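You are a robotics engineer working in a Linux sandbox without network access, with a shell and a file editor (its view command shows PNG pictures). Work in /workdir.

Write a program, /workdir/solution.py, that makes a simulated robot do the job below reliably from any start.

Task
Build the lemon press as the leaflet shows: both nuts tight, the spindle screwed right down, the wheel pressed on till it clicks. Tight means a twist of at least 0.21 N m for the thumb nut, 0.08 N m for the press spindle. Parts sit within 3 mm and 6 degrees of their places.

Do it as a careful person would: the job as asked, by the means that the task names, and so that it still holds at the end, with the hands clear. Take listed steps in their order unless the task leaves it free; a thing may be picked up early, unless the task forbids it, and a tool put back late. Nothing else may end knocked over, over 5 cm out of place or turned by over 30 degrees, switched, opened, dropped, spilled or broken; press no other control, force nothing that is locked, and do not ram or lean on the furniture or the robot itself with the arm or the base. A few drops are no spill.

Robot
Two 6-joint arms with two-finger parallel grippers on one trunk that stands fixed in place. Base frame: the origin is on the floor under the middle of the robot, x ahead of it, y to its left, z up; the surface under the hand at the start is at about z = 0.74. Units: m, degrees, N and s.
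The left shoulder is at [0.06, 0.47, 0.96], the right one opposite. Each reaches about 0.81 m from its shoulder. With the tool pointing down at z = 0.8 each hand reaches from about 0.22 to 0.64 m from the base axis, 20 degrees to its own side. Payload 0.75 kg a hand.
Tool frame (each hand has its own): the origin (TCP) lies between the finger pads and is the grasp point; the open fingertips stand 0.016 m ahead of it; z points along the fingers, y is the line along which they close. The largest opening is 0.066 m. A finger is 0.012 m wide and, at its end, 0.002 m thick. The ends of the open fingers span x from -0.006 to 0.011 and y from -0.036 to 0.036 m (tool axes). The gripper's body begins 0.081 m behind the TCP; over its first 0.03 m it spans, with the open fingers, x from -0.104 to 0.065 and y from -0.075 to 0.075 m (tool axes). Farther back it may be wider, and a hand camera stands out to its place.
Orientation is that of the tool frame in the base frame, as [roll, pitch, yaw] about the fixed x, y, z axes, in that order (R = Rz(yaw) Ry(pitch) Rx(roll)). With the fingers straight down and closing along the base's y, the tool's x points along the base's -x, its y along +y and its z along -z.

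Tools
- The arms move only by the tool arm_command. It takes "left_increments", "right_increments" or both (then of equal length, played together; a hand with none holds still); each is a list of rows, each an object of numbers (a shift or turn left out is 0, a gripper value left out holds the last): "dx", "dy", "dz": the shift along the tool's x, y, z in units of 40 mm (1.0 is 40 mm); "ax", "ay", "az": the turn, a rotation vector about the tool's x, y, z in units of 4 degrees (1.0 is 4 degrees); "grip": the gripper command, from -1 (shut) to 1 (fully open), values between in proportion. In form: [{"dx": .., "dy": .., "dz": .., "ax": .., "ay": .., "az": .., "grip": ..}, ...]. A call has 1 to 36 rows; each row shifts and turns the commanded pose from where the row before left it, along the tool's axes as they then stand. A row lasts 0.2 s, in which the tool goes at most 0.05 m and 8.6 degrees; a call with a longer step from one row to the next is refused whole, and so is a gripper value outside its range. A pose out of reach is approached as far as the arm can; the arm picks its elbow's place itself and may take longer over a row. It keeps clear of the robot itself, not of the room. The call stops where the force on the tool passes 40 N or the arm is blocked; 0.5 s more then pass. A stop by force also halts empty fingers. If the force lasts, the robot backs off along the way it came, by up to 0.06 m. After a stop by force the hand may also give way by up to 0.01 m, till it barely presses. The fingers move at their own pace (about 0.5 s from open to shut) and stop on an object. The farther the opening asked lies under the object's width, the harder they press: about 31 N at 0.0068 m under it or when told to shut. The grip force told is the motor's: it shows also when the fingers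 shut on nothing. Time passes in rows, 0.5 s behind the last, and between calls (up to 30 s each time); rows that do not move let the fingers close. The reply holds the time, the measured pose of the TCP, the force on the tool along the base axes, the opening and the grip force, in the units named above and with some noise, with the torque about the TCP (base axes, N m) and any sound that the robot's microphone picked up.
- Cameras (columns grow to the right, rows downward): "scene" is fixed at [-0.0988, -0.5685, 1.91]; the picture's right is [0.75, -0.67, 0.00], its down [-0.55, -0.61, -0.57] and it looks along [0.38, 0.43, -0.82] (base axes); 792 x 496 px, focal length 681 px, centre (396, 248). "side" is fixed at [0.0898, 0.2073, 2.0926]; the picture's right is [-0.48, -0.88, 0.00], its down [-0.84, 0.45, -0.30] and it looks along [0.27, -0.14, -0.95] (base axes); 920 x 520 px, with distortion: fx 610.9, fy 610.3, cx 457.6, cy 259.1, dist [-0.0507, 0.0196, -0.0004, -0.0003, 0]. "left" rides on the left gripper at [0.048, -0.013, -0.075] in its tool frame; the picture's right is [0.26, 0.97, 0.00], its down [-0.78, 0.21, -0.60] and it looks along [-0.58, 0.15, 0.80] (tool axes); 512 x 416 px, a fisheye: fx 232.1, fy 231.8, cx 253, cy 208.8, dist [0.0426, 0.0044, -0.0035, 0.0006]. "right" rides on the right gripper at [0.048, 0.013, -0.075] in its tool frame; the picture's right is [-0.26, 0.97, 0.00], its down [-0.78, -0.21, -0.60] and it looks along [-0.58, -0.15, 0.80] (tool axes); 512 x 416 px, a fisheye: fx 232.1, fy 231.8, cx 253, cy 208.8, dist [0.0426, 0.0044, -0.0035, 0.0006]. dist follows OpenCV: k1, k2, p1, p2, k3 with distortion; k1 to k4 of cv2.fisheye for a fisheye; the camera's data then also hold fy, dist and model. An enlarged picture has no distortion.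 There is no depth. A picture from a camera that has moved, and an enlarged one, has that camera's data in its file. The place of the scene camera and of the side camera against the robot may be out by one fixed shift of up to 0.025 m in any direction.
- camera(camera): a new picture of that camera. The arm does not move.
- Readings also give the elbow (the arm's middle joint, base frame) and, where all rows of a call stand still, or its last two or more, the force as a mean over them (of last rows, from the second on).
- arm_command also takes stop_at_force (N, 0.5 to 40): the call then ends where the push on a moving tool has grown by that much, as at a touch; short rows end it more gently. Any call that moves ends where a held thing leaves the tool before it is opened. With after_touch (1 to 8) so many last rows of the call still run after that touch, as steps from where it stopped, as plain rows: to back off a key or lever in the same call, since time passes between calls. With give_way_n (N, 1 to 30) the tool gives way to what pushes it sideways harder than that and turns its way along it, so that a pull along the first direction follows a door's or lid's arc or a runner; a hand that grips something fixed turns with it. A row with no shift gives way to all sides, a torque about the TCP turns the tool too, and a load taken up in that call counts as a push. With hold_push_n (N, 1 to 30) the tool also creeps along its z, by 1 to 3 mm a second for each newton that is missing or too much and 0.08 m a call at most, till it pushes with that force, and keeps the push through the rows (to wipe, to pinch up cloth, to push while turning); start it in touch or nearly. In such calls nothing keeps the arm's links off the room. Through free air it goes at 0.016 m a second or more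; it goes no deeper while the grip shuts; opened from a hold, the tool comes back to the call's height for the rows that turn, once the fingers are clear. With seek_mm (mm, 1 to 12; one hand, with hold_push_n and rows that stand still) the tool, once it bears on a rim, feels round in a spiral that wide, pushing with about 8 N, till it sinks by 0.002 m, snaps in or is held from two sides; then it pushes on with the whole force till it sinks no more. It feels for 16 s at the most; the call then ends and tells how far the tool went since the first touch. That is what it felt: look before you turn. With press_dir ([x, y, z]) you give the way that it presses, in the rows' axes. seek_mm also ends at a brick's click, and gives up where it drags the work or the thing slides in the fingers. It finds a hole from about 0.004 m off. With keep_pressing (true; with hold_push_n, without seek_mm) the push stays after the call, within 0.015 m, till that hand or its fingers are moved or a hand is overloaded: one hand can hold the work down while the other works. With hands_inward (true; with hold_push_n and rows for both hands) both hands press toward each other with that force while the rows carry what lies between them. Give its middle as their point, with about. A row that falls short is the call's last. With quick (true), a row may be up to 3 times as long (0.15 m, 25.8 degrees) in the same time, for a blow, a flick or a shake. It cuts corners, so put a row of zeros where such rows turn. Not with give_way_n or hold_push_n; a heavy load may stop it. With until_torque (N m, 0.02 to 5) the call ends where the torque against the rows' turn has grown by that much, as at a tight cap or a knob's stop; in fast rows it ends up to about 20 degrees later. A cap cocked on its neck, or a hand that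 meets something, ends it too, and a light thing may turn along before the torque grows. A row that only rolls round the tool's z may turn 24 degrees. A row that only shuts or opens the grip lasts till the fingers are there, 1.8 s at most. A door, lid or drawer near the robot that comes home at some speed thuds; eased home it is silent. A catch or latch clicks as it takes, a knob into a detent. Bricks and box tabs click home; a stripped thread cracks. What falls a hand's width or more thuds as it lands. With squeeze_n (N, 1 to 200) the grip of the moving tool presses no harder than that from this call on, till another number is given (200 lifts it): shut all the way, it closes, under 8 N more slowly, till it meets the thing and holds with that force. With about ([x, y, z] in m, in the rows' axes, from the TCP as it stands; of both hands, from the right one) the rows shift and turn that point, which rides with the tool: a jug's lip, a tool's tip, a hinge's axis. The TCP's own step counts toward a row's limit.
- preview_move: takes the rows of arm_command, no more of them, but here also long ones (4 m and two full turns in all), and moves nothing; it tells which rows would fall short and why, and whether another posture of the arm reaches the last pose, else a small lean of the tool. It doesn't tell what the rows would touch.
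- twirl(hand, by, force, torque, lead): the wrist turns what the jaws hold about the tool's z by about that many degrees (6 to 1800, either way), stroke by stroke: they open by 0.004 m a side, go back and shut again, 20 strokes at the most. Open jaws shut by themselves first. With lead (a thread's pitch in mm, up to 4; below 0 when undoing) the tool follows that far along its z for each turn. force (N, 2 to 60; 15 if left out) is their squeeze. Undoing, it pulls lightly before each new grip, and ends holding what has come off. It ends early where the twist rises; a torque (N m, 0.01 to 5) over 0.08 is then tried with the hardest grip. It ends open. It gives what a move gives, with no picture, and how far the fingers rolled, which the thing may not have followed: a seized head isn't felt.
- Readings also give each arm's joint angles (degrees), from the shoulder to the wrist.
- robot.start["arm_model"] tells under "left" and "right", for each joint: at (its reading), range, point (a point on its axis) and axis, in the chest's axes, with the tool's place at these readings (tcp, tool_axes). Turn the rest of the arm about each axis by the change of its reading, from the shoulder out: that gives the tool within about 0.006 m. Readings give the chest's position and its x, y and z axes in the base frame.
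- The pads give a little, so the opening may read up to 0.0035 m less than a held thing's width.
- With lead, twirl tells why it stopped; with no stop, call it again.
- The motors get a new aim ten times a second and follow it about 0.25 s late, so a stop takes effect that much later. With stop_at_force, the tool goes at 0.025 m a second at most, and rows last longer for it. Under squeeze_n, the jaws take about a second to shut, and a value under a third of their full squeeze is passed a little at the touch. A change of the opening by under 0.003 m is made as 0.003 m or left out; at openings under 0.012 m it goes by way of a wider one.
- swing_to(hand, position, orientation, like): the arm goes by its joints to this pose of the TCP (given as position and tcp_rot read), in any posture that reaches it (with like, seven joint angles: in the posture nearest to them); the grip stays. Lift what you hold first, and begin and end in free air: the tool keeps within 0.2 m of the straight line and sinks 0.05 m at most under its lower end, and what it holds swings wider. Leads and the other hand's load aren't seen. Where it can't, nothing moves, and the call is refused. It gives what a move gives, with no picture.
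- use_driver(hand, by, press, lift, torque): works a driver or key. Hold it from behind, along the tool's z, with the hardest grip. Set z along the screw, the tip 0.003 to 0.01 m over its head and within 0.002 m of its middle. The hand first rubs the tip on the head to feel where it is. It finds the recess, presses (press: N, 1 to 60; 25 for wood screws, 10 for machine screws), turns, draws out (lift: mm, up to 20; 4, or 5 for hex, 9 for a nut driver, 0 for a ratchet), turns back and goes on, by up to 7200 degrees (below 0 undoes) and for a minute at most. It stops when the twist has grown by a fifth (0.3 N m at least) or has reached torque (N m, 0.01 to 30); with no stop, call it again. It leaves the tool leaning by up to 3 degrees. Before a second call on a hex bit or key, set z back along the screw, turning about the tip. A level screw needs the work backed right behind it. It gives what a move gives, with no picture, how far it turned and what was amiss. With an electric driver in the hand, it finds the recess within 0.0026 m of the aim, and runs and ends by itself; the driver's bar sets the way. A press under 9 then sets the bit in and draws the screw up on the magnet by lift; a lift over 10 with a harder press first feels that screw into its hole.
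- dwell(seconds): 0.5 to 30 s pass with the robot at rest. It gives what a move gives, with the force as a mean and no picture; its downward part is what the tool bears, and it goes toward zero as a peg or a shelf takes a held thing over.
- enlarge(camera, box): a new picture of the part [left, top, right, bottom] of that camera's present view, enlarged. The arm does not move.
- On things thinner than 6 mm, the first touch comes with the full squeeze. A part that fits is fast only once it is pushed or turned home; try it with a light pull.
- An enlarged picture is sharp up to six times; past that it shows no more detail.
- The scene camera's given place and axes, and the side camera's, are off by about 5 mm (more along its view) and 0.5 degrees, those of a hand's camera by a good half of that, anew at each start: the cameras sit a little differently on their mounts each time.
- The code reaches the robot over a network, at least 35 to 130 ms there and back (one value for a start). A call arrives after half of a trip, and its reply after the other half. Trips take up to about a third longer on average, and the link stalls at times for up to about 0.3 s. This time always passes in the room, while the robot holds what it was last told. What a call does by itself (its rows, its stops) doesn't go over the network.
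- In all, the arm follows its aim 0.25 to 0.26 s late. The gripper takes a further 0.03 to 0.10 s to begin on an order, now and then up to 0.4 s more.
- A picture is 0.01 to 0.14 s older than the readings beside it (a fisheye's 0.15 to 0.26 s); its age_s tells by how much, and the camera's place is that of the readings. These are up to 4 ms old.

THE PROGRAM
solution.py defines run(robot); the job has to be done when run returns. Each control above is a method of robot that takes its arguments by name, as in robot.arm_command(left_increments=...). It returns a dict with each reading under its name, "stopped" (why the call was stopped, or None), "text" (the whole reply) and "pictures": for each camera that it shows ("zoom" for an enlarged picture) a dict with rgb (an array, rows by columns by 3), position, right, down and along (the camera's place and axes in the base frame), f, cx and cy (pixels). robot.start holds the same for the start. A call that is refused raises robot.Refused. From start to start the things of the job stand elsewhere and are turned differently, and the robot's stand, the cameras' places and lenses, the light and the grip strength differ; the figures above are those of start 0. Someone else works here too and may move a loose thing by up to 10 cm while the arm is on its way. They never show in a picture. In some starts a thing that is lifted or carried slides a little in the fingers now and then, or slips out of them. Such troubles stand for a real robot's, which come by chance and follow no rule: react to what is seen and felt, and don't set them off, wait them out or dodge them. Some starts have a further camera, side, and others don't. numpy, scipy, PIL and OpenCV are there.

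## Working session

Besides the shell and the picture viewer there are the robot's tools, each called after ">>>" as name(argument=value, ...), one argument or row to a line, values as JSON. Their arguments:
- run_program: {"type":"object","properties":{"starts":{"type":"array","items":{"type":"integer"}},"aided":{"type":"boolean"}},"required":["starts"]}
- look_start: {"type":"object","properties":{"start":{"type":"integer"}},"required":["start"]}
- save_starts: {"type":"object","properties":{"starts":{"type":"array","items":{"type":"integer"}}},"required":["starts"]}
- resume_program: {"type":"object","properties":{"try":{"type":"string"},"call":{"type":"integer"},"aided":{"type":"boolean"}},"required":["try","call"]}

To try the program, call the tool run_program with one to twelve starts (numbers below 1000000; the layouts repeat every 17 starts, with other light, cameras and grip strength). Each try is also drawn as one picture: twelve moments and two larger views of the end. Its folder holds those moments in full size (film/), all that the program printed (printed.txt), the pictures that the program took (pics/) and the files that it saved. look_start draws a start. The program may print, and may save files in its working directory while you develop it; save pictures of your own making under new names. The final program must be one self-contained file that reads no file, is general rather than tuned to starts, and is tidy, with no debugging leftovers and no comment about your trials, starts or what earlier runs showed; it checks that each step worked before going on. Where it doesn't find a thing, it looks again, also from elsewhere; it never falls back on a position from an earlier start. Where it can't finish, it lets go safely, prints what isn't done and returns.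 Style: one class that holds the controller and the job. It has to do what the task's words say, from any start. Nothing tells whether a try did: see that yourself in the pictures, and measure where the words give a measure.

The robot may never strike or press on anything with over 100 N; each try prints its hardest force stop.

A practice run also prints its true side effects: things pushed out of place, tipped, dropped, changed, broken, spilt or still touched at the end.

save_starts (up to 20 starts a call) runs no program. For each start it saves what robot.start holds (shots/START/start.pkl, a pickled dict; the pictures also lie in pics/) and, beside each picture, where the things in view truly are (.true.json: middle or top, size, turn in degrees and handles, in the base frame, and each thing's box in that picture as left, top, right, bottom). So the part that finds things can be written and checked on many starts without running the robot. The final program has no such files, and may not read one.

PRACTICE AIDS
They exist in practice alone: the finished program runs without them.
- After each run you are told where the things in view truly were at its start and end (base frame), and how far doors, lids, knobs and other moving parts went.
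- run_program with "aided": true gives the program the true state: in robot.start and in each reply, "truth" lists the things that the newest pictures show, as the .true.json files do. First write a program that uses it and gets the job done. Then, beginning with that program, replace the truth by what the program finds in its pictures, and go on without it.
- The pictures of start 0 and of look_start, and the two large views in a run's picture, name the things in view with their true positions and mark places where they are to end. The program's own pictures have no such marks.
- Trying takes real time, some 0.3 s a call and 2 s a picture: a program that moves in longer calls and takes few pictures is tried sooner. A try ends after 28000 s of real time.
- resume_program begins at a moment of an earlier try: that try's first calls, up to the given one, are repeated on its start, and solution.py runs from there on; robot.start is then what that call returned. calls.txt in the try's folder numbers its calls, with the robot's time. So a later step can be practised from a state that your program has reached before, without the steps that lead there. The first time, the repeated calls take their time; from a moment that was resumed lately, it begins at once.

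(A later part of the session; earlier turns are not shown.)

```bash
cd /workdir && cat src/10_geometry.py src/20_shapes.py src/25_grasps.py
```

```text
"""Builds the lemon press with two arms.

Lengths are in millimetres and angles in degrees. A pose is a 4 x 4 matrix; a twist is a shift followed by a
rotation vector. The poses of all things and the arms' calibration form one Kalman filter, which is fed by
fitting the edges of each thing's shape to the cameras' pictures.
"""
import itertools
from types import SimpleNamespace as Record

import cv2
import numpy as np
from scipy.ndimage import binary_erosion
from scipy.spatial import ConvexHull, cKDTree
from scipy.spatial.transform import Rotation

TABLE = 740.0
RADIAN = np.pi / 180
UP = np.array([0.0, 0.0, 1.0])


# ---------------------------------------------------------------------------------------------------- geometry

def shift(x=0.0, y=0.0, z=0.0):
    pose = np.eye(4)
    pose[:3, 3] = x, y, z
    return pose


def turn(axis, angle):
    i, j = {"x": (1, 2), "y": (2, 0), "z": (0, 1)}[axis]
    pose = np.eye(4)
    pose[i, i] = pose[j, j] = np.cos(angle * RADIAN)
    pose[j, i] = np.sin(angle * RADIAN)
    pose[i, j] = -pose[j, i]
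    return pose


def on_table(x, y, yaw=0.0):
    return shift(x, y, TABLE) @ turn("z", yaw)


def yaw_of(pose):
    return np.arctan2(pose[1, 0], pose[0, 0]) / RADIAN


def angle_between(a, b):
    return np.arctan2(length(np.cross(a, b)), np.dot(a, b)) / RADIAN


def length(vectors):
    return np.linalg.norm(vectors, axis=-1)


def unit(vectors):
    return vectors / (length(vectors)[..., None] + 1e-12)


def spread_out(points, count):
    """The indices of that many points which lie far from each other."""
    picks, distance = [0], length(points - points[0])
    while len(picks) < min(count, len(points)):
        picks.append(int(distance.argmax()))
        distance = np.minimum(distance, length(points - points[picks[-1]]))
    return picks


def place_points(pose, points):
    return points @ pose[:3, :3].T + pose[:3, 3]


def invert(pose):
    inverse = np.eye(4)
    inverse[:3, :3] = pose[:3, :3].T
    inverse[:3, 3] = -pose[:3, 3] @ pose[:3, :3]
    return inverse


def pose_of(twist):
    pose = shift(*twist[:3])
    pose[:3, :3] = cv2.Rodrigues(np.asarray(twist[3:], float) * RADIAN)[0]
    return pose


def twist_between(start, end):
    step = invert(start) @ end
    return np.r_[step[:3, 3], Rotation.from_matrix(step[:3, :3]).as_rotvec() / RADIAN]


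def adjoint(pose):
    """The matrix that carries a twist from the pose's own axes to the axes in which the pose is given."""
    matrix = np.zeros((6, 6))
    matrix[:3, :3] = matrix[3:, 3:] = pose[:3, :3]
    matrix[:3, 3:] = np.cross(pose[:3, 3], pose[:3, :3].T).T * RADIAN
    return matrix


# -------------------------------------------------------------------------------------------------- kinematics

SHOULDER = {"left": np.array([60.0, 470.0, 960.0]), "right": np.array([60.0, -470.0, 960.0])}
JOINT_SIGNS = {"left": np.array([-1, 1, 1, -1, 1, -1]), "right": np.ones(6)}
JOINT_AXES = "zyyxyx"
LOWEST_JOINTS, HIGHEST_JOINTS = np.array([-160, -90, 23, -140, 14, -168]), np.array([160, 67, 165, 140, 121, 168])
ELBOW_OFFSET, UPPER_ARM, FOREARM, WRIST_TO_TOOL = 59.55, 300.0, 300.0, 200.3
LINKS = [np.eye(4), np.eye(4), shift(ELBOW_OFFSET, 0, UPPER_ARM) @ turn("y", -90), shift(FOREARM), np.eye(4), np.eye(4)]
FLANGE = shift(WRIST_TO_TOOL) @ turn("y", 90)


def link_poses(side, joints):
    """The poses of the six links, from the waist outward, and last that of the tool."""
    poses = [shift(*SHOULDER[side])]
    for link, axis, angle in zip(LINKS, JOINT_AXES, joints * JOINT_SIGNS[side]):
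        poses.append(poses[-1] @ link @ turn(axis, angle))
    return poses[1:] + [poses[-1] @ FLANGE]


def tool_pose(side, joints):
    return link_poses(side, joints)[-1]


def joint_twists(side, joints):
    """The twist in the base frame for one degree of each joint, as columns."""
    poses = link_poses(side, joints)
    axes = np.array([pose[:3, "xyz".index(axis)] for pose, axis in zip(poses, JOINT_AXES)]) * JOINT_SIGNS[side][:, None]
    return np.vstack([np.cross([pose[:3, 3] for pose in poses[:6]], axes).T * RADIAN, axes.T])


def solve_joints(side, pose):
    """The joint angles with the elbow up for a pose of the tool, or None if it is out of reach."""
    wrist = pose[:3, 3] - WRIST_TO_TOOL * pose[:3, 2] - SHOULDER[side]
    upper, crook = np.hypot(ELBOW_OFFSET, UPPER_ARM), np.arctan2(ELBOW_OFFSET, UPPER_ARM)
    cosine = (wrist @ wrist - upper ** 2 - FOREARM ** 2) / (2 * upper * FOREARM)
    if abs(cosine) > 1:
        return None
    bend = np.arccos(cosine)
    rise = np.arctan2(wrist[2], np.hypot(*wrist[:2])) + np.arctan2(FOREARM * np.sin(bend), upper + FOREARM * cosine)
    waist, shoulder, elbow = np.array([np.arctan2(wrist[1], wrist[0]), np.pi / 2 - crook - rise, bend + crook]) / RADIAN
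    hand = (turn("z", waist) @ turn("y", shoulder + elbow - 90)).T @ pose @ turn("y", -90)
    wrist_angles = np.arctan2([hand[1, 0], np.hypot(hand[1, 0], hand[2, 0]), hand[0, 1]],
                              [-hand[2, 0], hand[0, 0], hand[0, 2]])
    return np.r_[waist, shoulder, elbow, wrist_angles / RADIAN] * JOINT_SIGNS[side]


def leaning(side, point, tilt=0.0, twist=0.0):
    """A tool pose whose fingers point down and, by the tilt, away from the shoulder."""
    outward = np.asarray(point) - SHOULDER[side]
    return shift(*point) @ turn("z", np.arctan2(outward[1], outward[0]) / RADIAN) @ turn("y", 180 - tilt) @ turn("z", twist)


# ------------------------------------------------------------------------------------------------------ shapes
# A shape has sharp edges (points with tangents), upright cylinders whose outline depends on the view, convex
# solids that hide what lies behind them, and a skin of coloured surface points.

PLATE_TOP, ROD_OFFSET, ROD_TOP = 11.8, 93.0, 137.0
PAN_FLOOR, BOSS_TOP, POCKET_RADIUS = 3.0, 15.0, 40.1
STAVE_LENGTH, TUBE_LENGTH, BEAM_HEIGHT, NUT_HEIGHT, HOOP_HEIGHT, RAM_HEIGHT = 64.0, 92.0, 20.0, 12.0, 15.0, 68.0
THREAD_LENGTH, COLLAR_HEIGHT, STUB_TOP, WHEEL_HEIGHT = 46.0, 14.0, 26.0, 25.0
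TIP_X, TIP_Z, FINGER_SLOPE, WIDEST = 3.5, 15.1, 0.104, 66.0
MOST_FACES = 18


def new_shape():
    return Record(points=[], tangents=[], cylinders=[], solids=[])


def circle(radius, centre=(0, 0), corners=72):
    angles = (np.arange(corners) + 0.5) * 2 * np.pi / corners
    return np.c_[np.cos(angles), np.sin(angles)] * radius + centre


def rectangle(half_x, half_y, centre=(0, 0), rounding=0.0, corners=24):
    arcs = circle(1.0, corners=corners if rounding else 4)
    return np.sign(arcs) * [half_x - rounding, half_y - rounding] + arcs * rounding + centre


def turned(outline, angle):
    return np.asarray(outline, float) @ turn("z", angle)[:2, :2].T


def at_height(outline, z):
    return np.c_[outline, np.full(len(outline), z)]


def add_edge(shape, corners, spacing):
    """Samples a chain of straight lines evenly."""
    corners = np.asarray(corners, float)
    steps = np.diff(corners, axis=0)
    along = np.r_[0, np.cumsum(length(steps))]
    count = max(1, round(along[-1] / spacing))
    marks = (np.arange(count) + 0.5) * along[-1] / count
    piece = np.searchsorted(along, marks) - 1
    shape.tangents.append(unit(steps[piece]))
    shape.points.append(corners[piece] + unit(steps[piece]) * (marks - along[piece])[:, None])


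def add_rim(shape, outline, z, spacing):
    add_edge(shape, at_height(np.vstack([outline, outline[:1]]), z), spacing)


def add_uprights(shape, outline, bottom, top, spacing):
    for x, y in outline:
        add_edge(shape, [(x, y, bottom), (x, y, top)], spacing)


def add_prism(shape, outline, bottom, top, colour):
    shape.solids.append((np.vstack([at_height(outline, bottom), at_height(outline, top)]), colour))


def add_cylinder(shape, radius, bottom, top, colour, centre=(0, 0), spacing=None):
    add_prism(shape, circle(radius, centre, 16), bottom, top, colour)
    if spacing:
        for z in np.arange(bottom + spacing / 2, top, spacing):
            shape.cylinders.append((*centre, z, radius))


def add_ring(shape, inner, outer, bottom, top, colour, pieces=16):
    inside, outside = circle(inner / np.cos(np.pi / pieces), corners=pieces), circle(outer, corners=pieces)
    for k in range(pieces):
        add_prism(shape, [inside[k - 1], outside[k - 1], outside[k], inside[k]], bottom, top, colour)


def depth_in(planes, points):
    """How far each point lies inside each solid (points by solids); negative outside."""
    heights = points @ planes[..., :3].reshape(-1, 3).T + planes[..., 3].ravel()
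    return -heights.reshape(len(points), *planes.shape[:2]).max(axis=2)


def finish(shape, spacing=4.0):
    """Turns the lists into arrays, the solids into their faces' planes, and samples the skin."""
    shape.points, shape.tangents = (np.vstack(rows + [np.zeros((0, 3))]) for rows in (shape.points, shape.tangents))
    shape.cylinders = np.reshape(shape.cylinders, (-1, 4))
    planes, skin, colours = [], [], []
    for corners, colour in shape.solids:
        hull = ConvexHull(corners)
        faces = np.unique(hull.equations.round(4) + 0.0, axis=0)
        planes.append(np.resize(faces, (MOST_FACES, 4)))
        for face in faces:
            flat = corners[np.abs(corners @ face[:3] + face[3]) < 0.05]
            middle = flat.mean(axis=0)
            axes = np.linalg.svd(flat - middle)[2][:2]
            reach = np.abs((flat - middle) @ axes.T).max(axis=0)
            ticks = [((np.arange(n) + 0.5) / n * 2 - 1) * r for r, n in zip(reach, np.ceil(2 * reach / spacing))]
            grid = middle + np.array(list(itertools.product(*ticks))) @ axes
            grid = grid[depth_in(faces[None], grid)[:, 0] > -0.1]
            skin.append(np.c_[grid, np.tile(face[:3], (len(grid), 1))])
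            colours += [colour] * len(grid)
    shape.planes, skin = np.array(planes), np.vstack(skin)
    outer = depth_in(shape.planes, skin[:, :3] + 0.3 * skin[:, 3:]).max(axis=1) < 0
    shape.skin, shape.normals, shape.colours = skin[outer, :3], skin[outer, 3:], np.array(colours)[outer]
    shape.corners = np.vstack([corners for corners, _ in shape.solids])
    shape.middle = (shape.corners.min(axis=0) + shape.corners.max(axis=0)) / 2
    shape.half = shape.corners.max(axis=0) - shape.middle
    shape.radius = length(shape.corners - shape.middle).max()
    return shape


def base_shape():
    shape = new_shape()
    add_rim(shape, rectangle(114.5, 82.5, rounding=11.6), 11.5, 8)
    add_rim(shape, rectangle(115, 83, rounding=12), 1.0, 12)
    add_prism(shape, rectangle(115, 83, rounding=12, corners=12), 0, 11.5, "green")
    for peg in np.vstack([rectangle(45, 74.5), rectangle(74.5, 45)]):
        add_cylinder(shape, 3.8, 11.5, 16.5, "green", peg, 2.5)
        add_rim(shape, circle(3.8, peg), 12, 4)
    for x in (-ROD_OFFSET, ROD_OFFSET):
        add_cylinder(shape, 3.95, 11.5, ROD_TOP - 1, "steel", (x, 0), 5)
        add_rim(shape, circle(3, (x, 0)), ROD_TOP, 2)
    return finish(shape)


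def pan_shape():
    shape = new_shape()
    add_rim(shape, rectangle(69.7, 69.7, rounding=9.7), 19.5, 7)
    add_rim(shape, rectangle(70, 70, rounding=10), 0.7, 10)
    add_rim(shape, rectangle(67.7, 67.7, rounding=7.7), 19.5, 10)
    add_prism(shape, rectangle(70, 70, rounding=10, corners=12), 0, PAN_FLOOR, "cream")
    add_cylinder(shape, 35, 0, BOSS_TOP, "cream")
    for angle in range(0, 360, 90):
        add_prism(shape, turned(rectangle(1.2, 63, (68.8, 0)), angle), 0, 19.7, "cream")
    add_prism(shape, rectangle(11.9, 13, (0, -83)), 0, PAN_FLOOR, "cream")
    for side in (-1, 1):
        add_prism(shape, rectangle(1.25, 13, (side * 10.65, -83)), 0, 15, "cream")
        add_edge(shape, [(side * 11.9, -72, 15), (side * 11.9, -96, 15)], 4)
    add_edge(shape, [(-11.9, -72, 0.3), (-11.9, -96, 0.3), (11.9, -96, 0.3), (11.9, -72, 0.3)], 4)
    for angle in range(90, 450, 36):
        wall = turned(rectangle(1.2, 7.8, (46.4, 0)), angle)
        wedge = np.vstack([turned([(35.3, 9.6), (44.7, 9.6)], angle), turned([(44.7, -9.6), (35.3, -9.6)], angle + 36)])
        for outline in (wall, wedge):
            add_prism(shape, outline, 0, BOSS_TOP, "cream")
            add_rim(shape, outline, BOSS_TOP, 4)
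        add_edge(shape, at_height(turned([(35, -7.5), (35, 7.5)], angle), BOSS_TOP), 4)
    return finish(shape)


def rack_shape():
    shape = new_shape()
    outline = rectangle(90, 45)
    add_rim(shape, outline, 19, 6)
    add_rim(shape, outline, 0, 8)
    add_uprights(shape, outline, 1, 18, 6)
    add_prism(shape, outline, 0, 19, "brown")
    for slot in RACK_SLOTS:
        add_rim(shape, rectangle(10.25, 5.9, slot[:2, 3]), 19, 8)
    return finish(shape)


def stave_shape():
    shape = new_shape()
    add_uprights(shape, rectangle(8.8, 4.3), 3, STAVE_LENGTH - 3, 4)
    for z, end in ((2.3, 0.0), (STAVE_LENGTH - 2.3, STAVE_LENGTH)):
        add_rim(shape, rectangle(8.9, 4.4), z, 2)
        add_rim(shape, rectangle(7.5, 3.0), end, 2)
    shape.solids.append((np.vstack([at_height(rectangle(8.8, 4.3), z) for z in (2.3, STAVE_LENGTH - 2.3)]
                                   + [at_height(rectangle(7.5, 3.0), z) for z in (0, STAVE_LENGTH)]), "wood"))
    return finish(shape, 3)


def hoop_shape():
    shape = new_shape()
    for radius, z in ((49.2, HOOP_HEIGHT), (37.3, HOOP_HEIGHT), (37.3, 12), (49.3, 0), (46.7, 0)):
        add_rim(shape, circle(radius), z, 5)
    add_ring(shape, 37.3, 49.3, 12, HOOP_HEIGHT, "steel", 24)
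    add_ring(shape, 46.7, 49.3, 0, 12, "steel", 24)
    return finish(shape)


def ram_shape():
    shape = new_shape()
    add_rim(shape, circle(33.8), 13, 4)
    add_rim(shape, circle(34), 0.5, 4)
    add_rim(shape, circle(13.8), RAM_HEIGHT, 3)
    add_cylinder(shape, 34, 0, 13, "wood", spacing=4)
    add_cylinder(shape, 14, 13, RAM_HEIGHT - 3, "wood", spacing=4)
    add_cylinder(shape, 14, RAM_HEIGHT - 3, RAM_HEIGHT, "steel")
    return finish(shape)


def stand_shape():
    shape = new_shape()
    for outline, top in ((rectangle(52.5, 30, (5, 0)), 6), (rectangle(22.5, 30, (80, 0)), 24)):
        add_rim(shape, outline, top, 5)
        add_prism(shape, outline, 0, top, "brown")
    add_rim(shape, rectangle(75, 30, (27.5, 0)), 0, 6)
    add_rim(shape, circle(7.5, (80, 0)), 24, 3)
    return finish(shape)


def tube_shape():
    shape = new_shape()
    add_cylinder(shape, 9, 0, TUBE_LENGTH, "steel", spacing=4)
    for radius, z in itertools.product((9, 4.4), (0, TUBE_LENGTH)):
        add_rim(shape, circle(radius), z, 2)
    return finish(shape)


def beam_shape():
    shape = new_shape()
    outline = rectangle(108, 15)
    add_prism(shape, outline, 0, BEAM_HEIGHT, "green")
    add_uprights(shape, outline, 1, BEAM_HEIGHT - 1, 4)
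    for z in (0, BEAM_HEIGHT):
        add_rim(shape, outline, z, 4)
        for x, radius in ((-ROD_OFFSET, 4.6), (0, 6.6), (ROD_OFFSET, 4.6)):
            add_rim(shape, circle(radius, (x, 0)), z, 2)
    return finish(shape)


def nut_shape():
    shape = new_shape()
    add_cylinder(shape, 14.9, 1, NUT_HEIGHT - 1, "brass", spacing=2.5)
    add_cylinder(shape, 14, 0, NUT_HEIGHT, "brass")
    for z, rim in ((0, 1), (NUT_HEIGHT, NUT_HEIGHT - 1)):
        add_rim(shape, circle(4.3), z, 1.5)
        add_rim(shape, circle(14.7), rim, 2.5)
    return finish(shape)


def spindle_shape():
    """Its origin lies under the collar, its z points to the stub."""
    shape = new_shape()
    add_cylinder(shape, 14, 0, COLLAR_HEIGHT, "brass", spacing=2)
    add_cylinder(shape, 5, COLLAR_HEIGHT, STUB_TOP, "steel", spacing=2)
    add_cylinder(shape, 5.7, 3 - THREAD_LENGTH, 0, "steel", spacing=2)
    add_cylinder(shape, 3.5, -THREAD_LENGTH, 0, "steel")
    for radius, z in ((13.8, 0.3), (13.8, COLLAR_HEIGHT - 0.3), (4.8, STUB_TOP - 0.2), (3.5, -THREAD_LENGTH)):
        add_rim(shape, circle(radius), z, 2)
    return finish(shape, 3)


def wheel_shape():
    shape = new_shape()
    add_cylinder(shape, 12, 0, WHEEL_HEIGHT, "red", spacing=2.5)
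    add_rim(shape, circle(11.6), WHEEL_HEIGHT - 0.4, 2)
    add_ring(shape, 33.6, 41.4, 0.8, 9.2, "red")
    for radius, z in itertools.product((33.8, 41.2), (1, 9)):
        add_rim(shape, circle(radius), z, 4)
    return finish(shape)


def finger_shape(side):
    """A finger on the tool's positive or negative y, with the jaws shut."""
    def inner(x, z):
        return x, side * FINGER_SLOPE * (TIP_Z - z), z

    def outer(x, z):
        return x, side * min(1.6 + 0.455 * (TIP_Z - z), 27), z

    shape = new_shape()
    blade = [(-1.45, TIP_Z), (8.5, TIP_Z), (18.6, -36), (-19.9, -36)]
    knuckle = [(18.6, -36), (28, -45), (29, -53), (22, -62), (-22, -62), (-27, -55), (-19.9, -36)]
    for outline in (blade, knuckle, rectangle(20, 7, (0, -68))):
        shape.solids.append((np.array([face(x, z) for x, z in outline for face in (inner, outer)]), "dark"))
    add_edge(shape, [outer(16.4, -25), outer(8.5, TIP_Z)], 1.5)
    add_edge(shape, [inner(*blade[3]), inner(*blade[0]), inner(*blade[1])], 1.5)
    return finish(shape)


def palm_shape(side):
    """The rail, the motor, the hand camera and the bracket behind the fingers."""
    shape = new_shape()
    for outline, front, back in ((rectangle(20, 75), -74, -101), (rectangle(32, 27, (-9, 0)), -89, -215),
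                                 (rectangle(23, 13, (43, 13 * side)), -68, -93),
                                 (rectangle(40, 23, (-78, 0)), -95, -143)):
        add_prism(shape, outline, back, front, "dark")
    return finish(shape, 8)


RACK_SLOTS = [shift(34 * k, y, 5) for y in (-26, 26) for k in range(-2, 3)]
STAND_SLOTS = [shift(x, 0, 6) for x in (-27.5, 27.5)]

ROUND = ("hoop", "ram", "tube", "nut", "spindle", "wheel")

# The ways in which each thing can rest on the table, each with the turn after which it looks the same.
UPRIGHT = np.eye(4)
RESTINGS = {"base": [(turn("z", -180), 180)], "pan": [(UPRIGHT, 360)], "rack": [(UPRIGHT, 180)], "stand": [(UPRIGHT, 360)],
            "hoop": [(UPRIGHT, 0)], "ram": [(UPRIGHT, 0)], "nut": [(UPRIGHT, 0)], "wheel": [(UPRIGHT, 0)],
            "beam": [(UPRIGHT, 180)], "spindle": [(shift(z=13.8) @ turn("y", 80.5), 360)],
            "stave": [(UPRIGHT, 180)], "tube": [(UPRIGHT, 0)]}

# Mean and spread of log(red / green), log(blue / green) and log(green), each less that of the table.
COLOURS = {"table": ((0, 0, -0.05), (0.04, 0.04, 0.3)), "green": ((-0.17, -0.29, -0.45), (0.13, 0.08, 0.35)),
           "brown": ((0.42, -0.2, -0.85), (0.12, 0.09, 0.35)), "wood": ((0.46, -0.42, -0.4), (0.14, 0.11, 0.45)),
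           "cream": ((0.2, -0.14, 0.25), (0.07, 0.08, 0.25)), "steel": ((0.12, -0.07, -0.15), (0.09, 0.07, 0.4)),
           "brass": ((0.33, -0.8, -0.05), (0.14, 0.3, 0.45)), "red": ((1.1, -0.17, -0.85), (0.28, 0.18, 0.45))}



# ------------------------------------------------------------------------------------------------------ grasps

ALL_ROUND, LEANS = range(0, 360, 15), range(-45, 46, 15)


def pinches(point, azimuths, tilts, width, bite, gap=7.0, use="carry", cost=0.0):
    """Grasps of a point in a thing's axes. The jaws close across the azimuth, the fingers lean about that line
    by the tilt, and their tips reach past the point by the bite. A thing to be twirled lies on the tool's axis."""
    back = shift(0 if use == "twirl" else -3, 0, bite - TIP_Z)
    return [Record(pose=shift(*point) @ turn("z", azimuth) @ turn("y", 180 - tilt) @ back,
                   width=width, opening=width + 2 * gap, use=use, cost=cost) for azimuth in azimuths for tilt in tilts]


def wall_pinches(point, azimuths, tilts, width, bite, cost=0.0):
    """Grasps of a wall that runs round a thing's z, at a point turned by each azimuth."""
    return [grasp for azimuth in azimuths for grasp in
            pinches(place_points(turn("z", azimuth), np.array(point)), (azimuth, azimuth + 180), tilts, width, bite, cost=cost)]


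GRASPS = {
    "base": [grasp for x in (-ROD_OFFSET, ROD_OFFSET) for grasp in pinches((x, 0, 58), ALL_ROUND, LEANS, 8, 11, 9)],
    "pan": (wall_pinches((0, 68.8, 12), (-90, 0, 90), LEANS, 2.5, 5)
            + [grasp for x in (-35, 35) for grasp in wall_pinches((x, 68.8, 12), (0, 90, 180, 270), LEANS, 2.5, 5, 1.0)]),
    "stave": [grasp for z in (8, STAVE_LENGTH - 8) for grasp in
              pinches((0, 0, z), (0, 180), ALL_ROUND, 9, 7) + pinches((0, 0, z), (90, 270), ALL_ROUND, 18, 2.5, use="shift")],
    "hoop": wall_pinches((0, 43.3, HOOP_HEIGHT - 1.5), ALL_ROUND, (-15, 0, 15), 12, 5.5),
    "ram": pinches((0, 0, RAM_HEIGHT - 12), ALL_ROUND, ALL_ROUND, 28, 7, 6),
    "tube": [grasp for z in (12, TUBE_LENGTH - 12) for grasp in pinches((0, 0, z), ALL_ROUND, ALL_ROUND, 18, 7)],
    "beam": pinches((0, 0, 12), (0, 180), LEANS, 30, 6),
    "nut": pinches((0, 0, 6), ALL_ROUND, [0], 30, 3.5, use="twirl") + pinches((0, 0, 7.5), ALL_ROUND, LEANS, 30, 2, use="shift"),
    "spindle": (pinches((0, 0, 7), ALL_ROUND, [0], 28, 4.5, use="twirl")
                + pinches((0, 0, -17), ALL_ROUND, (75, 90, 105, -75, -90, -105), 12, 6, 6, use="offer")
                + pinches((0, 0, 7), ALL_ROUND, ALL_ROUND, 28, 6, 6, use="shift")),
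    "wheel": pinches((0, 0, 19), ALL_ROUND, LEANS, 24, 5.5),
}

# The poses, in a thing's own axes, in which it looks and serves the same.
SPINS = [turn("z", angle) for angle in ALL_ROUND]
HALF_TURNS = [turn("z", 0), turn("z", 180)]
ALIKE = {"pan": [UPRIGHT], "hoop": SPINS, "ram": SPINS, "beam": HALF_TURNS, "nut": SPINS, "spindle": SPINS, "wheel": SPINS,
         "stave": HALF_TURNS + [pose @ shift(z=STAVE_LENGTH) @ turn("y", 180) for pose in HALF_TURNS],
         "tube": SPINS + [pose @ shift(z=TUBE_LENGTH) @ turn("y", 180) for pose in SPINS]}
```

```bash
cd /workdir && cat src/30_belief.py src/40_vision.py
```

```text
# ---------------------------------------------------------------------------------------------- the controller

CAMERA_MOUNT = {"left": pose_of([48.2, -12.8, -74.7, -31.15, -24.0, 72.45]),
                "right": pose_of([48.2, 12.8, -74.7, -25.7, -33.35, 100.8])}
OFFSET_SPREAD = np.array([1.8, 0.8, 0.8, 4.0, 2.5, 2.5])
PLAY = np.array([0.06, 0.08, 0.08, 0.1, 0.12, 0.12])
JOINT_SCATTER = np.array([0.06, 0.14, 0.15, 0.06, 0.09, 0.08])
FLAT = np.array([1, 1, 0, 0, 0, 1])
SLIP = np.array([0.5, 0.1, 0.5, 0.6, 0.8, 0.4])
BOTH = ("left", "right")
AWAY = shift(z=-5000)
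PLATFORM = np.array([(x, y, z) for y in range(-620, 621, 10) for x, z in ((185, 800), (185, 820), (185, 840), (160, 840), (130, 840))], float)
STAND_OFF, HOVER, RELEASE, STROKE = 40.0, 22.0, 5.0, 290.0
LIGHT_GRIP, HARD_GRIP = 13, 200
PECKS = [(0, 0), (0, 0), (1.2, 0), (-0.6, 1), (-0.6, -1), (-2, 0), (1, 1.7), (1, -1.7)]
# Rounds of places (x, y, z, tilt) from which each hand looks at its half of the table.
STATIONS = [[(375, 370, 1000, 0), (450, 420, 970, 14), (430, 200, 980, 16), (345, 90, 990, 0)],
            [(400, 500, 950, 10), (470, 300, 950, 28), (380, 250, 950, 4), (310, 400, 960, -4), (400, 60, 960, 15)]]


class PressBuilder:
    class Trouble(Exception):
        """A step did not work out."""

    def __init__(self, robot):
        self.robot = robot
        self.covariance = np.zeros((0, 0))
        self.bodies = []
        self.clutter = PLATFORM
        self.shapes = {"base": base_shape(), "pan": pan_shape(), "rack": rack_shape(), "stave": stave_shape(),
                       "hoop": hoop_shape(), "ram": ram_shape(), "stand": stand_shape(), "tube": tube_shape(),
                       "beam": beam_shape(), "nut": nut_shape(), "spindle": spindle_shape(), "wheel": wheel_shape()}
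        self.arms = {side: self.add_arm(side) for side in BOTH}
        (self.base, self.rack, self.pan, self.stand, self.beam, self.wheel, self.hoop, self.ram, *self.nuts, self.spindle) = (
            self.add_body(kind, None, AWAY, np.zeros(6)) for kind in "base rack pan stand beam wheel hoop ram nut nut spindle".split())
        self.staves = [self.add_body("stave", self.rack, slot, [0.6, 0.6, 0.2, 0.3, 0.3, 2]) for slot in RACK_SLOTS]
        self.tubes = [self.add_body("tube", self.stand, slot, [0.6, 0.6, 0.4, 0.3, 0.3, 0]) for slot in STAND_SLOTS]
        self.lost = None
        self.note(robot.start)

    # ------------------------------------------------------------------------------------------------- belief

    def add_states(self, spread):
        first, count = len(self.covariance), len(spread)
        self.covariance = np.pad(self.covariance, (0, count))
        self.covariance[first:, first:] = np.diag(np.square(spread))
        return slice(first, first + count)

    def add_body(self, kind, parent, pose, spread, shape=None):
        """Adds a thing whose pose is given against its parent: another body, an arm, or None for the room."""
        body = Record(kind=kind, shape=shape or self.shapes.get(kind), parent=parent, pose=pose, rise=20.0,
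                      states=self.add_states(spread))
        self.bodies.append(body)
        return body

    def add_arm(self, side):
        """An arm's foot and camera sit a little off, and its joints differ from their readings by offsets and play."""
        arm = Record(kind="arm", side=side, errors=np.zeros(12), joints=np.zeros(6), opening=WIDEST, held=None,
                     grasp=None, view=None, parked=False,
                     aim=None, aim_known=False, heading=np.zeros(6), trim=np.zeros((2, 6)), table_colour=None,
                     states=self.add_states(np.r_[OFFSET_SPREAD, PLAY]))
        arm.parent = self.add_body("foot", None, shift(*SHOULDER[side]), [4, 4, 3, 0.4, 0.4, 0])
        arm.camera = self.add_body("camera", arm, CAMERA_MOUNT[side], [2.5, 2.5, 2.5, 0.6, 0.6, 0.6])
        arm.palm = self.add_body("palm", arm, np.eye(4), np.zeros(6), palm_shape(-1 if side == "left" else 1))
        arm.fingers = [self.add_body("finger", arm, np.eye(4), np.zeros(6), finger_shape(sign)) for sign in (-1, 1)]
        return arm

    @staticmethod
    def misplacement(arm):
        """The motion that takes an arm from where it is meant to stand to where it stands."""
        return arm.parent.pose @ shift(*-SHOULDER[arm.side])

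    def pose_for(self, arm, joints):
        """Where the tool truly is when the joints read so."""
        return self.misplacement(arm) @ tool_pose(arm.side, joints + arm.errors[:6] + arm.errors[6:])

    def joints_for(self, arm, pose):
        """What the joints read when the tool truly is there; None if it is out of reach."""
        joints = solve_joints(arm.side, invert(self.misplacement(arm)) @ pose)
        return None if joints is None else joints - arm.errors[:6] - arm.errors[6:]

    def where(self, body):
        """The believed pose in the base frame; for an arm that of its tool."""
        if body is None:
            return np.eye(4)
        return self.pose_for(body, body.joints) if body.kind == "arm" else self.where(body.parent) @ body.pose

    def sensitivity(self, body):
        """The body's twist in the base frame for a unit of each state."""
        matrix = np.zeros((6, len(self.covariance)))
        while body is not None:
            if body.kind == "arm":
                twists = joint_twists(body.side, body.joints + body.errors[:6])
                matrix[:, body.states] = np.tile(adjoint(self.misplacement(body)) @ twists, 2)
            else:
                matrix[:, body.states] = adjoint(self.where(body))
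            body = body.parent
        return matrix

    def relative_sensitivity(self, body, other):
        """The same for the body's motion against another, in the body's own axes."""
        return adjoint(invert(self.where(body))) @ (self.sensitivity(body) - self.sensitivity(other))

    def correct(self, change):
        for arm in self.arms.values():
            arm.errors = arm.errors + change[arm.states]
        for body in self.bodies:
            if change[body.states].any():
                body.pose = body.pose @ pose_of(change[body.states])

    def put(self, body, parent, pose, spread, kept=np.zeros(6)):
        """Gives a body a new parent and pose. Kept and spread, both in the parent's axes, tell which of its
        former errors stay with it and how large the new ones are."""
        axes = np.kron(np.eye(2), pose[:3, :3])
        former = self.relative_sensitivity(body, parent)
        change = np.eye(len(self.covariance))
        change[body.states] = axes.T @ np.diag(kept) @ axes @ former
        self.covariance = change @ self.covariance @ change.T
        body.parent, body.pose = parent, pose
        self.loosen(body, spread)

    def loosen(self, body, spread):
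        """Adds doubt about a body's pose, in its parent's axes; a load turns about the fingertips."""
        pivot = shift(3, 0, 8) if body.parent is not None and body.parent.kind == "arm" else shift(*body.pose[:3, 3])
        axes = adjoint(invert(body.pose) @ pivot)
        axes[5] *= body.kind not in ROUND
        self.covariance[body.states, body.states] += axes @ np.diag(np.square(spread)) @ axes.T

    def note(self, reply):
        """Takes over the readings of a reply."""
        self.latest = Record(stances=[])
        for side, arm in self.arms.items():
            pose = shift(*np.multiply(reply[side + "_position"], 1000))
            pose[:3, :3] = Rotation.from_euler("xyz", reply[side + "_tcp_rot"], degrees=True).as_matrix()
            joints = solve_joints(side, pose)
            if joints is None:
                joints = np.delete(reply[side + "_joint angles"], 2)
            if arm.aim is None or reply.get("stopped"):
                arm.aim, arm.aim_known = joints, False
            arm.opening, arm.grip_force = reply[side + "_grip_width"] * 1000, reply[side + "_grip_force"]
            self.latest.stances.append((joints, arm.opening))
        self.revisit(self.latest)
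        return reply

    def set_joints(self, arm, joints):
        """What is known of the joints' play fades as they move."""
        kept = np.full(6, np.exp(-np.abs(joints - arm.joints).max() / 15))
        play = np.arange(6, 12) + arm.states.start
        arm.joints = joints
        arm.errors[6:] *= kept
        self.covariance[play] *= kept[:, None]
        self.covariance[:, play] *= kept
        self.covariance[play, play] += (1 - kept ** 2) * PLAY ** 2

    # ------------------------------------------------------------------------------------------------- vision

    @staticmethod
    def given_pose(picture):
        pose = shift(*np.multiply(picture["position"], 1000))
        pose[:3, :3] = Rotation.from_matrix(np.c_[picture["right"], picture["down"], picture["along"]]).as_matrix()
        return pose

    def make_view(self, picture, camera):
        image = cv2.GaussianBlur(picture["rgb"].astype(np.float32), (0, 0), 0.7)
        return Record(picture=picture, camera=camera, image=image, slopes={}, colours={}, stances=self.latest.stances)

    def revisit(self, moment):
        """Poses the arms, in the belief, as they stood at a view or a reply."""
        for arm, (joints, opening) in zip(self.arms.values(), moment.stances):
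            self.set_joints(arm, joints)
            for sign, finger in zip((-1, 1), arm.fingers):
                finger.pose = shift(y=sign * opening / 2)

    @staticmethod
    def project(picture, points):
        """Pixels for points given in the camera's axes."""
        flat = points[..., :2]
        if picture.get("model") == "fisheye":
            angle = np.arctan2(length(flat), points[..., 2])
            flat = unit(flat) * (angle * np.polyval([*picture["dist"][::-1], 1], angle ** 2))[..., None]
        else:
            flat = flat / np.maximum(points[..., 2:], 1e-6)
        return flat * [picture["f"], picture.get("fy", picture["f"])] + [picture["cx"], picture["cy"]]

    @staticmethod
    def in_frame(picture, pixels):
        height, width = picture["rgb"].shape[:2]
        inside = np.all((pixels > 4) & (pixels < [width - 5, height - 5]), axis=-1)
        if picture.get("model") == "fisheye":
            inside &= length(pixels - [picture["cx"], picture["cy"]]) < 0.49 * width
        return inside

    @staticmethod
    def blocked(planes, points, eye, margin):
        """Which points cannot be seen from the eye, for solids that are grown by the margin."""
        normals, size = planes[..., :3].reshape(-1, 3).T, (len(points), *planes.shape[:2])
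        room = (margin - planes[..., 3].ravel() - points @ normals).reshape(size)
        rate = ((eye - points) @ normals).reshape(size)
        cross = room / np.where(rate == 0, 1e-9, rate)
        return np.any(np.where(rate < 0, cross, 0).max(axis=2) < np.where(rate >= 0, cross, 1).min(axis=2), axis=1)

    def screens(self, camera, body):
        """The shapes that may stand between a camera and a body, as (shape, pose, margin)."""
        eye, middle = self.where(camera)[:3, 3], place_points(self.where(body), body.shape.middle)
        found = []
        for other in self.bodies:
            if other.shape is None or other is body or (other.kind == "palm" and other.parent is camera.parent):
                continue
            pose = self.where(other)
            centre = place_points(pose, other.shape.middle)
            share = np.clip((centre - eye) @ (middle - eye) / length(middle - eye) ** 2, 0, 1)
            if length(eye + share * (middle - eye) - centre) < other.shape.radius + share * body.shape.radius:
                found.append((other.shape, pose, 1.0 if other.kind in ("finger", "palm") else -0.3))
        return found

    def visible(self, view, shape, pose, points, screens):
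        """Which points of a shape show in the view, with the shape at a pose in the camera's axes."""
        seen = self.in_frame(view.picture, self.project(view.picture, place_points(pose, points)))
        camera = self.where(view.camera)
        for other, other_pose, margin in [(shape, camera @ pose, -0.35)] + screens:
            to_other = invert(other_pose) @ camera
            seen[seen] = ~self.blocked(other.planes, place_points(to_other @ pose, points[seen]), to_other[:3, 3], margin)
        return seen

    def edges(self, view, shape, pose, screens):
        """The points and tangents of the shape's edges and outlines that show in the view."""
        eye = invert(pose)[:3, 3]
        points, tangents = [shape.points], [shape.tangents]
        toward = eye[:2] - shape.cylinders[:, :2]
        spread = np.arccos(np.minimum(shape.cylinders[:, 3] / length(toward), 1))
        for sign in (-1, 1):
            angle = np.arctan2(toward[:, 1], toward[:, 0]) + sign * spread
            points.append(shape.cylinders[:, :3] + shape.cylinders[:, 3:] * np.c_[np.cos(angle), np.sin(angle), 0 * angle])
            tangents.append(np.tile(UP, (len(angle), 1)))
        points, tangents = np.vstack(points), np.vstack(tangents)
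        keep = length(np.cross(unit(points - eye), tangents)) > 0.15
        keep[keep] = self.visible(view, shape, pose, points[keep], screens)
        return points[keep], tangents[keep]

    def pixel_flow(self, view, pose, points):
        """The points' pixels, and how these move for a unit of each twist of the shape."""
        pixels = self.project(view.picture, place_points(pose, points))
        moved = [self.project(view.picture, place_points(pose @ pose_of(step), points)) for step in 0.01 * np.eye(6)]
        return pixels, (np.stack(moved, axis=2) - pixels[..., None]) / 0.01

    def pixel_normals(self, view, pose, points, tangents):
        along = unit(self.project(view.picture, place_points(pose, points + 0.02 * tangents))
                     - self.project(view.picture, place_points(pose, points)))
        return along[:, ::-1] * [-1, 1]

    @staticmethod
    def slopes(view, blur):
        """The strength of the picture's edges across eight directions, less what all directions share."""
        if blur not in view.slopes:
            image = np.log(cv2.GaussianBlur(view.image, (0, 0), 0.6 * blur) + 25)
            across, down = cv2.Sobel(image, -1, 1, 0) / 8, cv2.Sobel(image, -1, 0, 1) / 8
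            maps = np.stack([length(across * float(np.cos(a)) + down * float(np.sin(a))) for a in np.arange(8) * np.pi / 8])
            maps = maps / (maps.max(axis=0) + 0.06 / blur)
            view.slopes[blur] = maps - maps.mean(axis=0)
        return view.slopes[blur]

    def search_edges(self, view, pose, points, tangents, root):
        """Searches the likely poses (pose + root @ offset) on ever finer grids for the best overlap of edges."""
        pick = np.linspace(0, len(points) - 1, min(len(points), 160)).astype(int)
        points, tangents = points[pick], tangents[pick]
        height, width = view.image.shape[:2]
        offset, reach = np.zeros(6), None
        while True:
            here = pose @ pose_of(root @ offset)
            pixels, flow = self.pixel_flow(view, here, points)
            normals = self.pixel_normals(view, here, points, tangents)
            if reach is None:
                _, spread, axes = np.linalg.svd((flow @ root).reshape(-1, 6) / np.sqrt(len(points)), full_matrices=False)
                reach = 3 * spread
            if reach.max() < 4:
                return offset
            step = next(s for s in (2, 3, 4, 6, 8, 12, 16, 24, 32, 64) if np.prod(2 * (reach // s) + 1) < 30000 or s == 64)
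            ticks = [np.arange(-(r // step), r // step + 1) * step / max(s, 1e-9) for r, s in zip(reach, spread)]
            trials = np.stack(np.meshgrid(*ticks), axis=-1).reshape(-1, 6) @ axes
            moved = (trials @ (flow @ root).reshape(-1, 6).T + pixels.ravel() + 0.5).astype(np.int32)
            direction = np.round(np.arctan2(normals[:, 1], normals[:, 0]) * 8 / np.pi).astype(int) % 8
            score = self.slopes(view, step)[direction, moved[:, 1::2].clip(0, height - 1), moved[:, ::2].clip(0, width - 1)]
            offset = offset + trials[np.argmax(score.mean(axis=1) - 0.004 * np.sum((offset + trials) ** 2, axis=1))]
            reach = np.minimum(reach, 1.5 * step if step > 2 else 0)

    @staticmethod
    def match_edges(view, pixels, normals, spread):
        """For each point, the distance along its normal to the likeliest edge, and that edge's strength."""
        reach = int(2 * spread) + 2
        ticks = np.arange(-reach - 1, reach + 2)
        profile = 0
        for aside in (-1.5, 0, 1.5):
            at = (pixels + aside * normals[:, ::-1] * [1, -1])[:, None] + ticks[:, None] * normals[:, None]
            profile += cv2.remap(view.image, at.astype(np.float32), None, cv2.INTER_LINEAR, borderMode=cv2.BORDER_REPLICATE)
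        slope = length((profile[:, 2:] - profile[:, :-2]) / (profile.mean(axis=1, keepdims=True) + 75)) / 2
        before, here, after = slope[:, :-2], slope[:, 1:-1], slope[:, 2:]
        score = ((here >= before) & (here > after)) * np.minimum(here, 0.2) * np.exp(-0.5 * (ticks[2:-2] / spread) ** 2)
        rows, best = np.arange(len(pixels)), score.argmax(axis=1)
        before, here, after = before[rows, best], here[rows, best], after[rows, best]
        fraction = np.clip(0.5 * (before - after) / np.minimum(before - 2 * here + after, -1e-9), -0.5, 0.5)
        return ticks[2:-2][best] + fraction, np.clip((here - 0.012) / 0.04, 0, 1) * (score[rows, best] > 0)

    def fit(self, view, body):
        """Fits a body's edges to a view, within what the belief allows; None if too little of it shows."""
        start = invert(self.where(view.camera)) @ self.where(body)
        screens = self.screens(view.camera, body)
        points, tangents = self.edges(view, body.shape, start, screens)
        if len(points) < 15:
            return None
        matrix = self.relative_sensitivity(body, view.camera)
        matrix[5] *= body.kind not in ROUND
        floor = np.square(np.r_[[0.12] * 3, [0.15 / body.shape.radius / RADIAN] * 3])
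        root = np.linalg.cholesky(matrix @ self.covariance @ matrix.T + np.diag(floor))
        offset = self.search_edges(view, start, points, tangents, root)
        for spread in (3.0, 2.0, 1.5, 1.2):
            pose = start @ pose_of(root @ offset)
            if spread > 1.8:
                points, tangents = self.edges(view, body.shape, pose, screens)
                if len(points) < 15:
                    return None
            pixels, flow = self.pixel_flow(view, pose, points)
            normals = self.pixel_normals(view, pose, points, tangents)
            distance, strength = self.match_edges(view, pixels, normals, spread)
            flow = np.einsum("ni,nij->nj", normals, flow)
            noise = np.hypot(0.35, 0.25 * length(flow[:, :3]))
            flow, step = flow @ root, np.zeros(6)
            for tolerance in np.geomspace(spread, 0.5 * spread, 4):
                miss = (distance - flow @ step) / np.maximum(tolerance, 1.5 * noise)
                weight = strength / (1 + miss ** 2) ** 2 / noise ** 2 * min(0.4, 60 / len(points))
                information = flow.T @ (flow * weight[:, None]) + np.eye(6)
                step = np.linalg.solve(information, flow.T @ (weight * distance) - offset)
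            offset = offset + step
        agreeing = (np.abs(distance - flow @ step) < 2 * noise) & (strength > 0.1)
        return Record(pose=start @ pose_of(root @ offset), offset=offset, information=information,
                      gain=np.linalg.solve(root, matrix @ self.covariance).T, share=agreeing.mean(), count=len(points))

    def observe(self, view, body):
        """Updates the belief from a body's edges in a view. Gives the share of them that it saw, or 0 for too few."""
        for _ in range(3):
            fit = self.fit(view, body)
            if fit is None or fit.share < 0.4 or length(fit.offset) > 7:
                return 0.0
            before = self.where(view.camera), self.where(body)
            self.correct(fit.gain @ fit.offset)
            if np.abs(twist_between(invert(before[0]) @ before[1], fit.pose)).max() < 4:
                break
        self.covariance -= fit.gain @ (np.eye(6) - np.linalg.inv(fit.information)) @ fit.gain.T
        return fit.share
```

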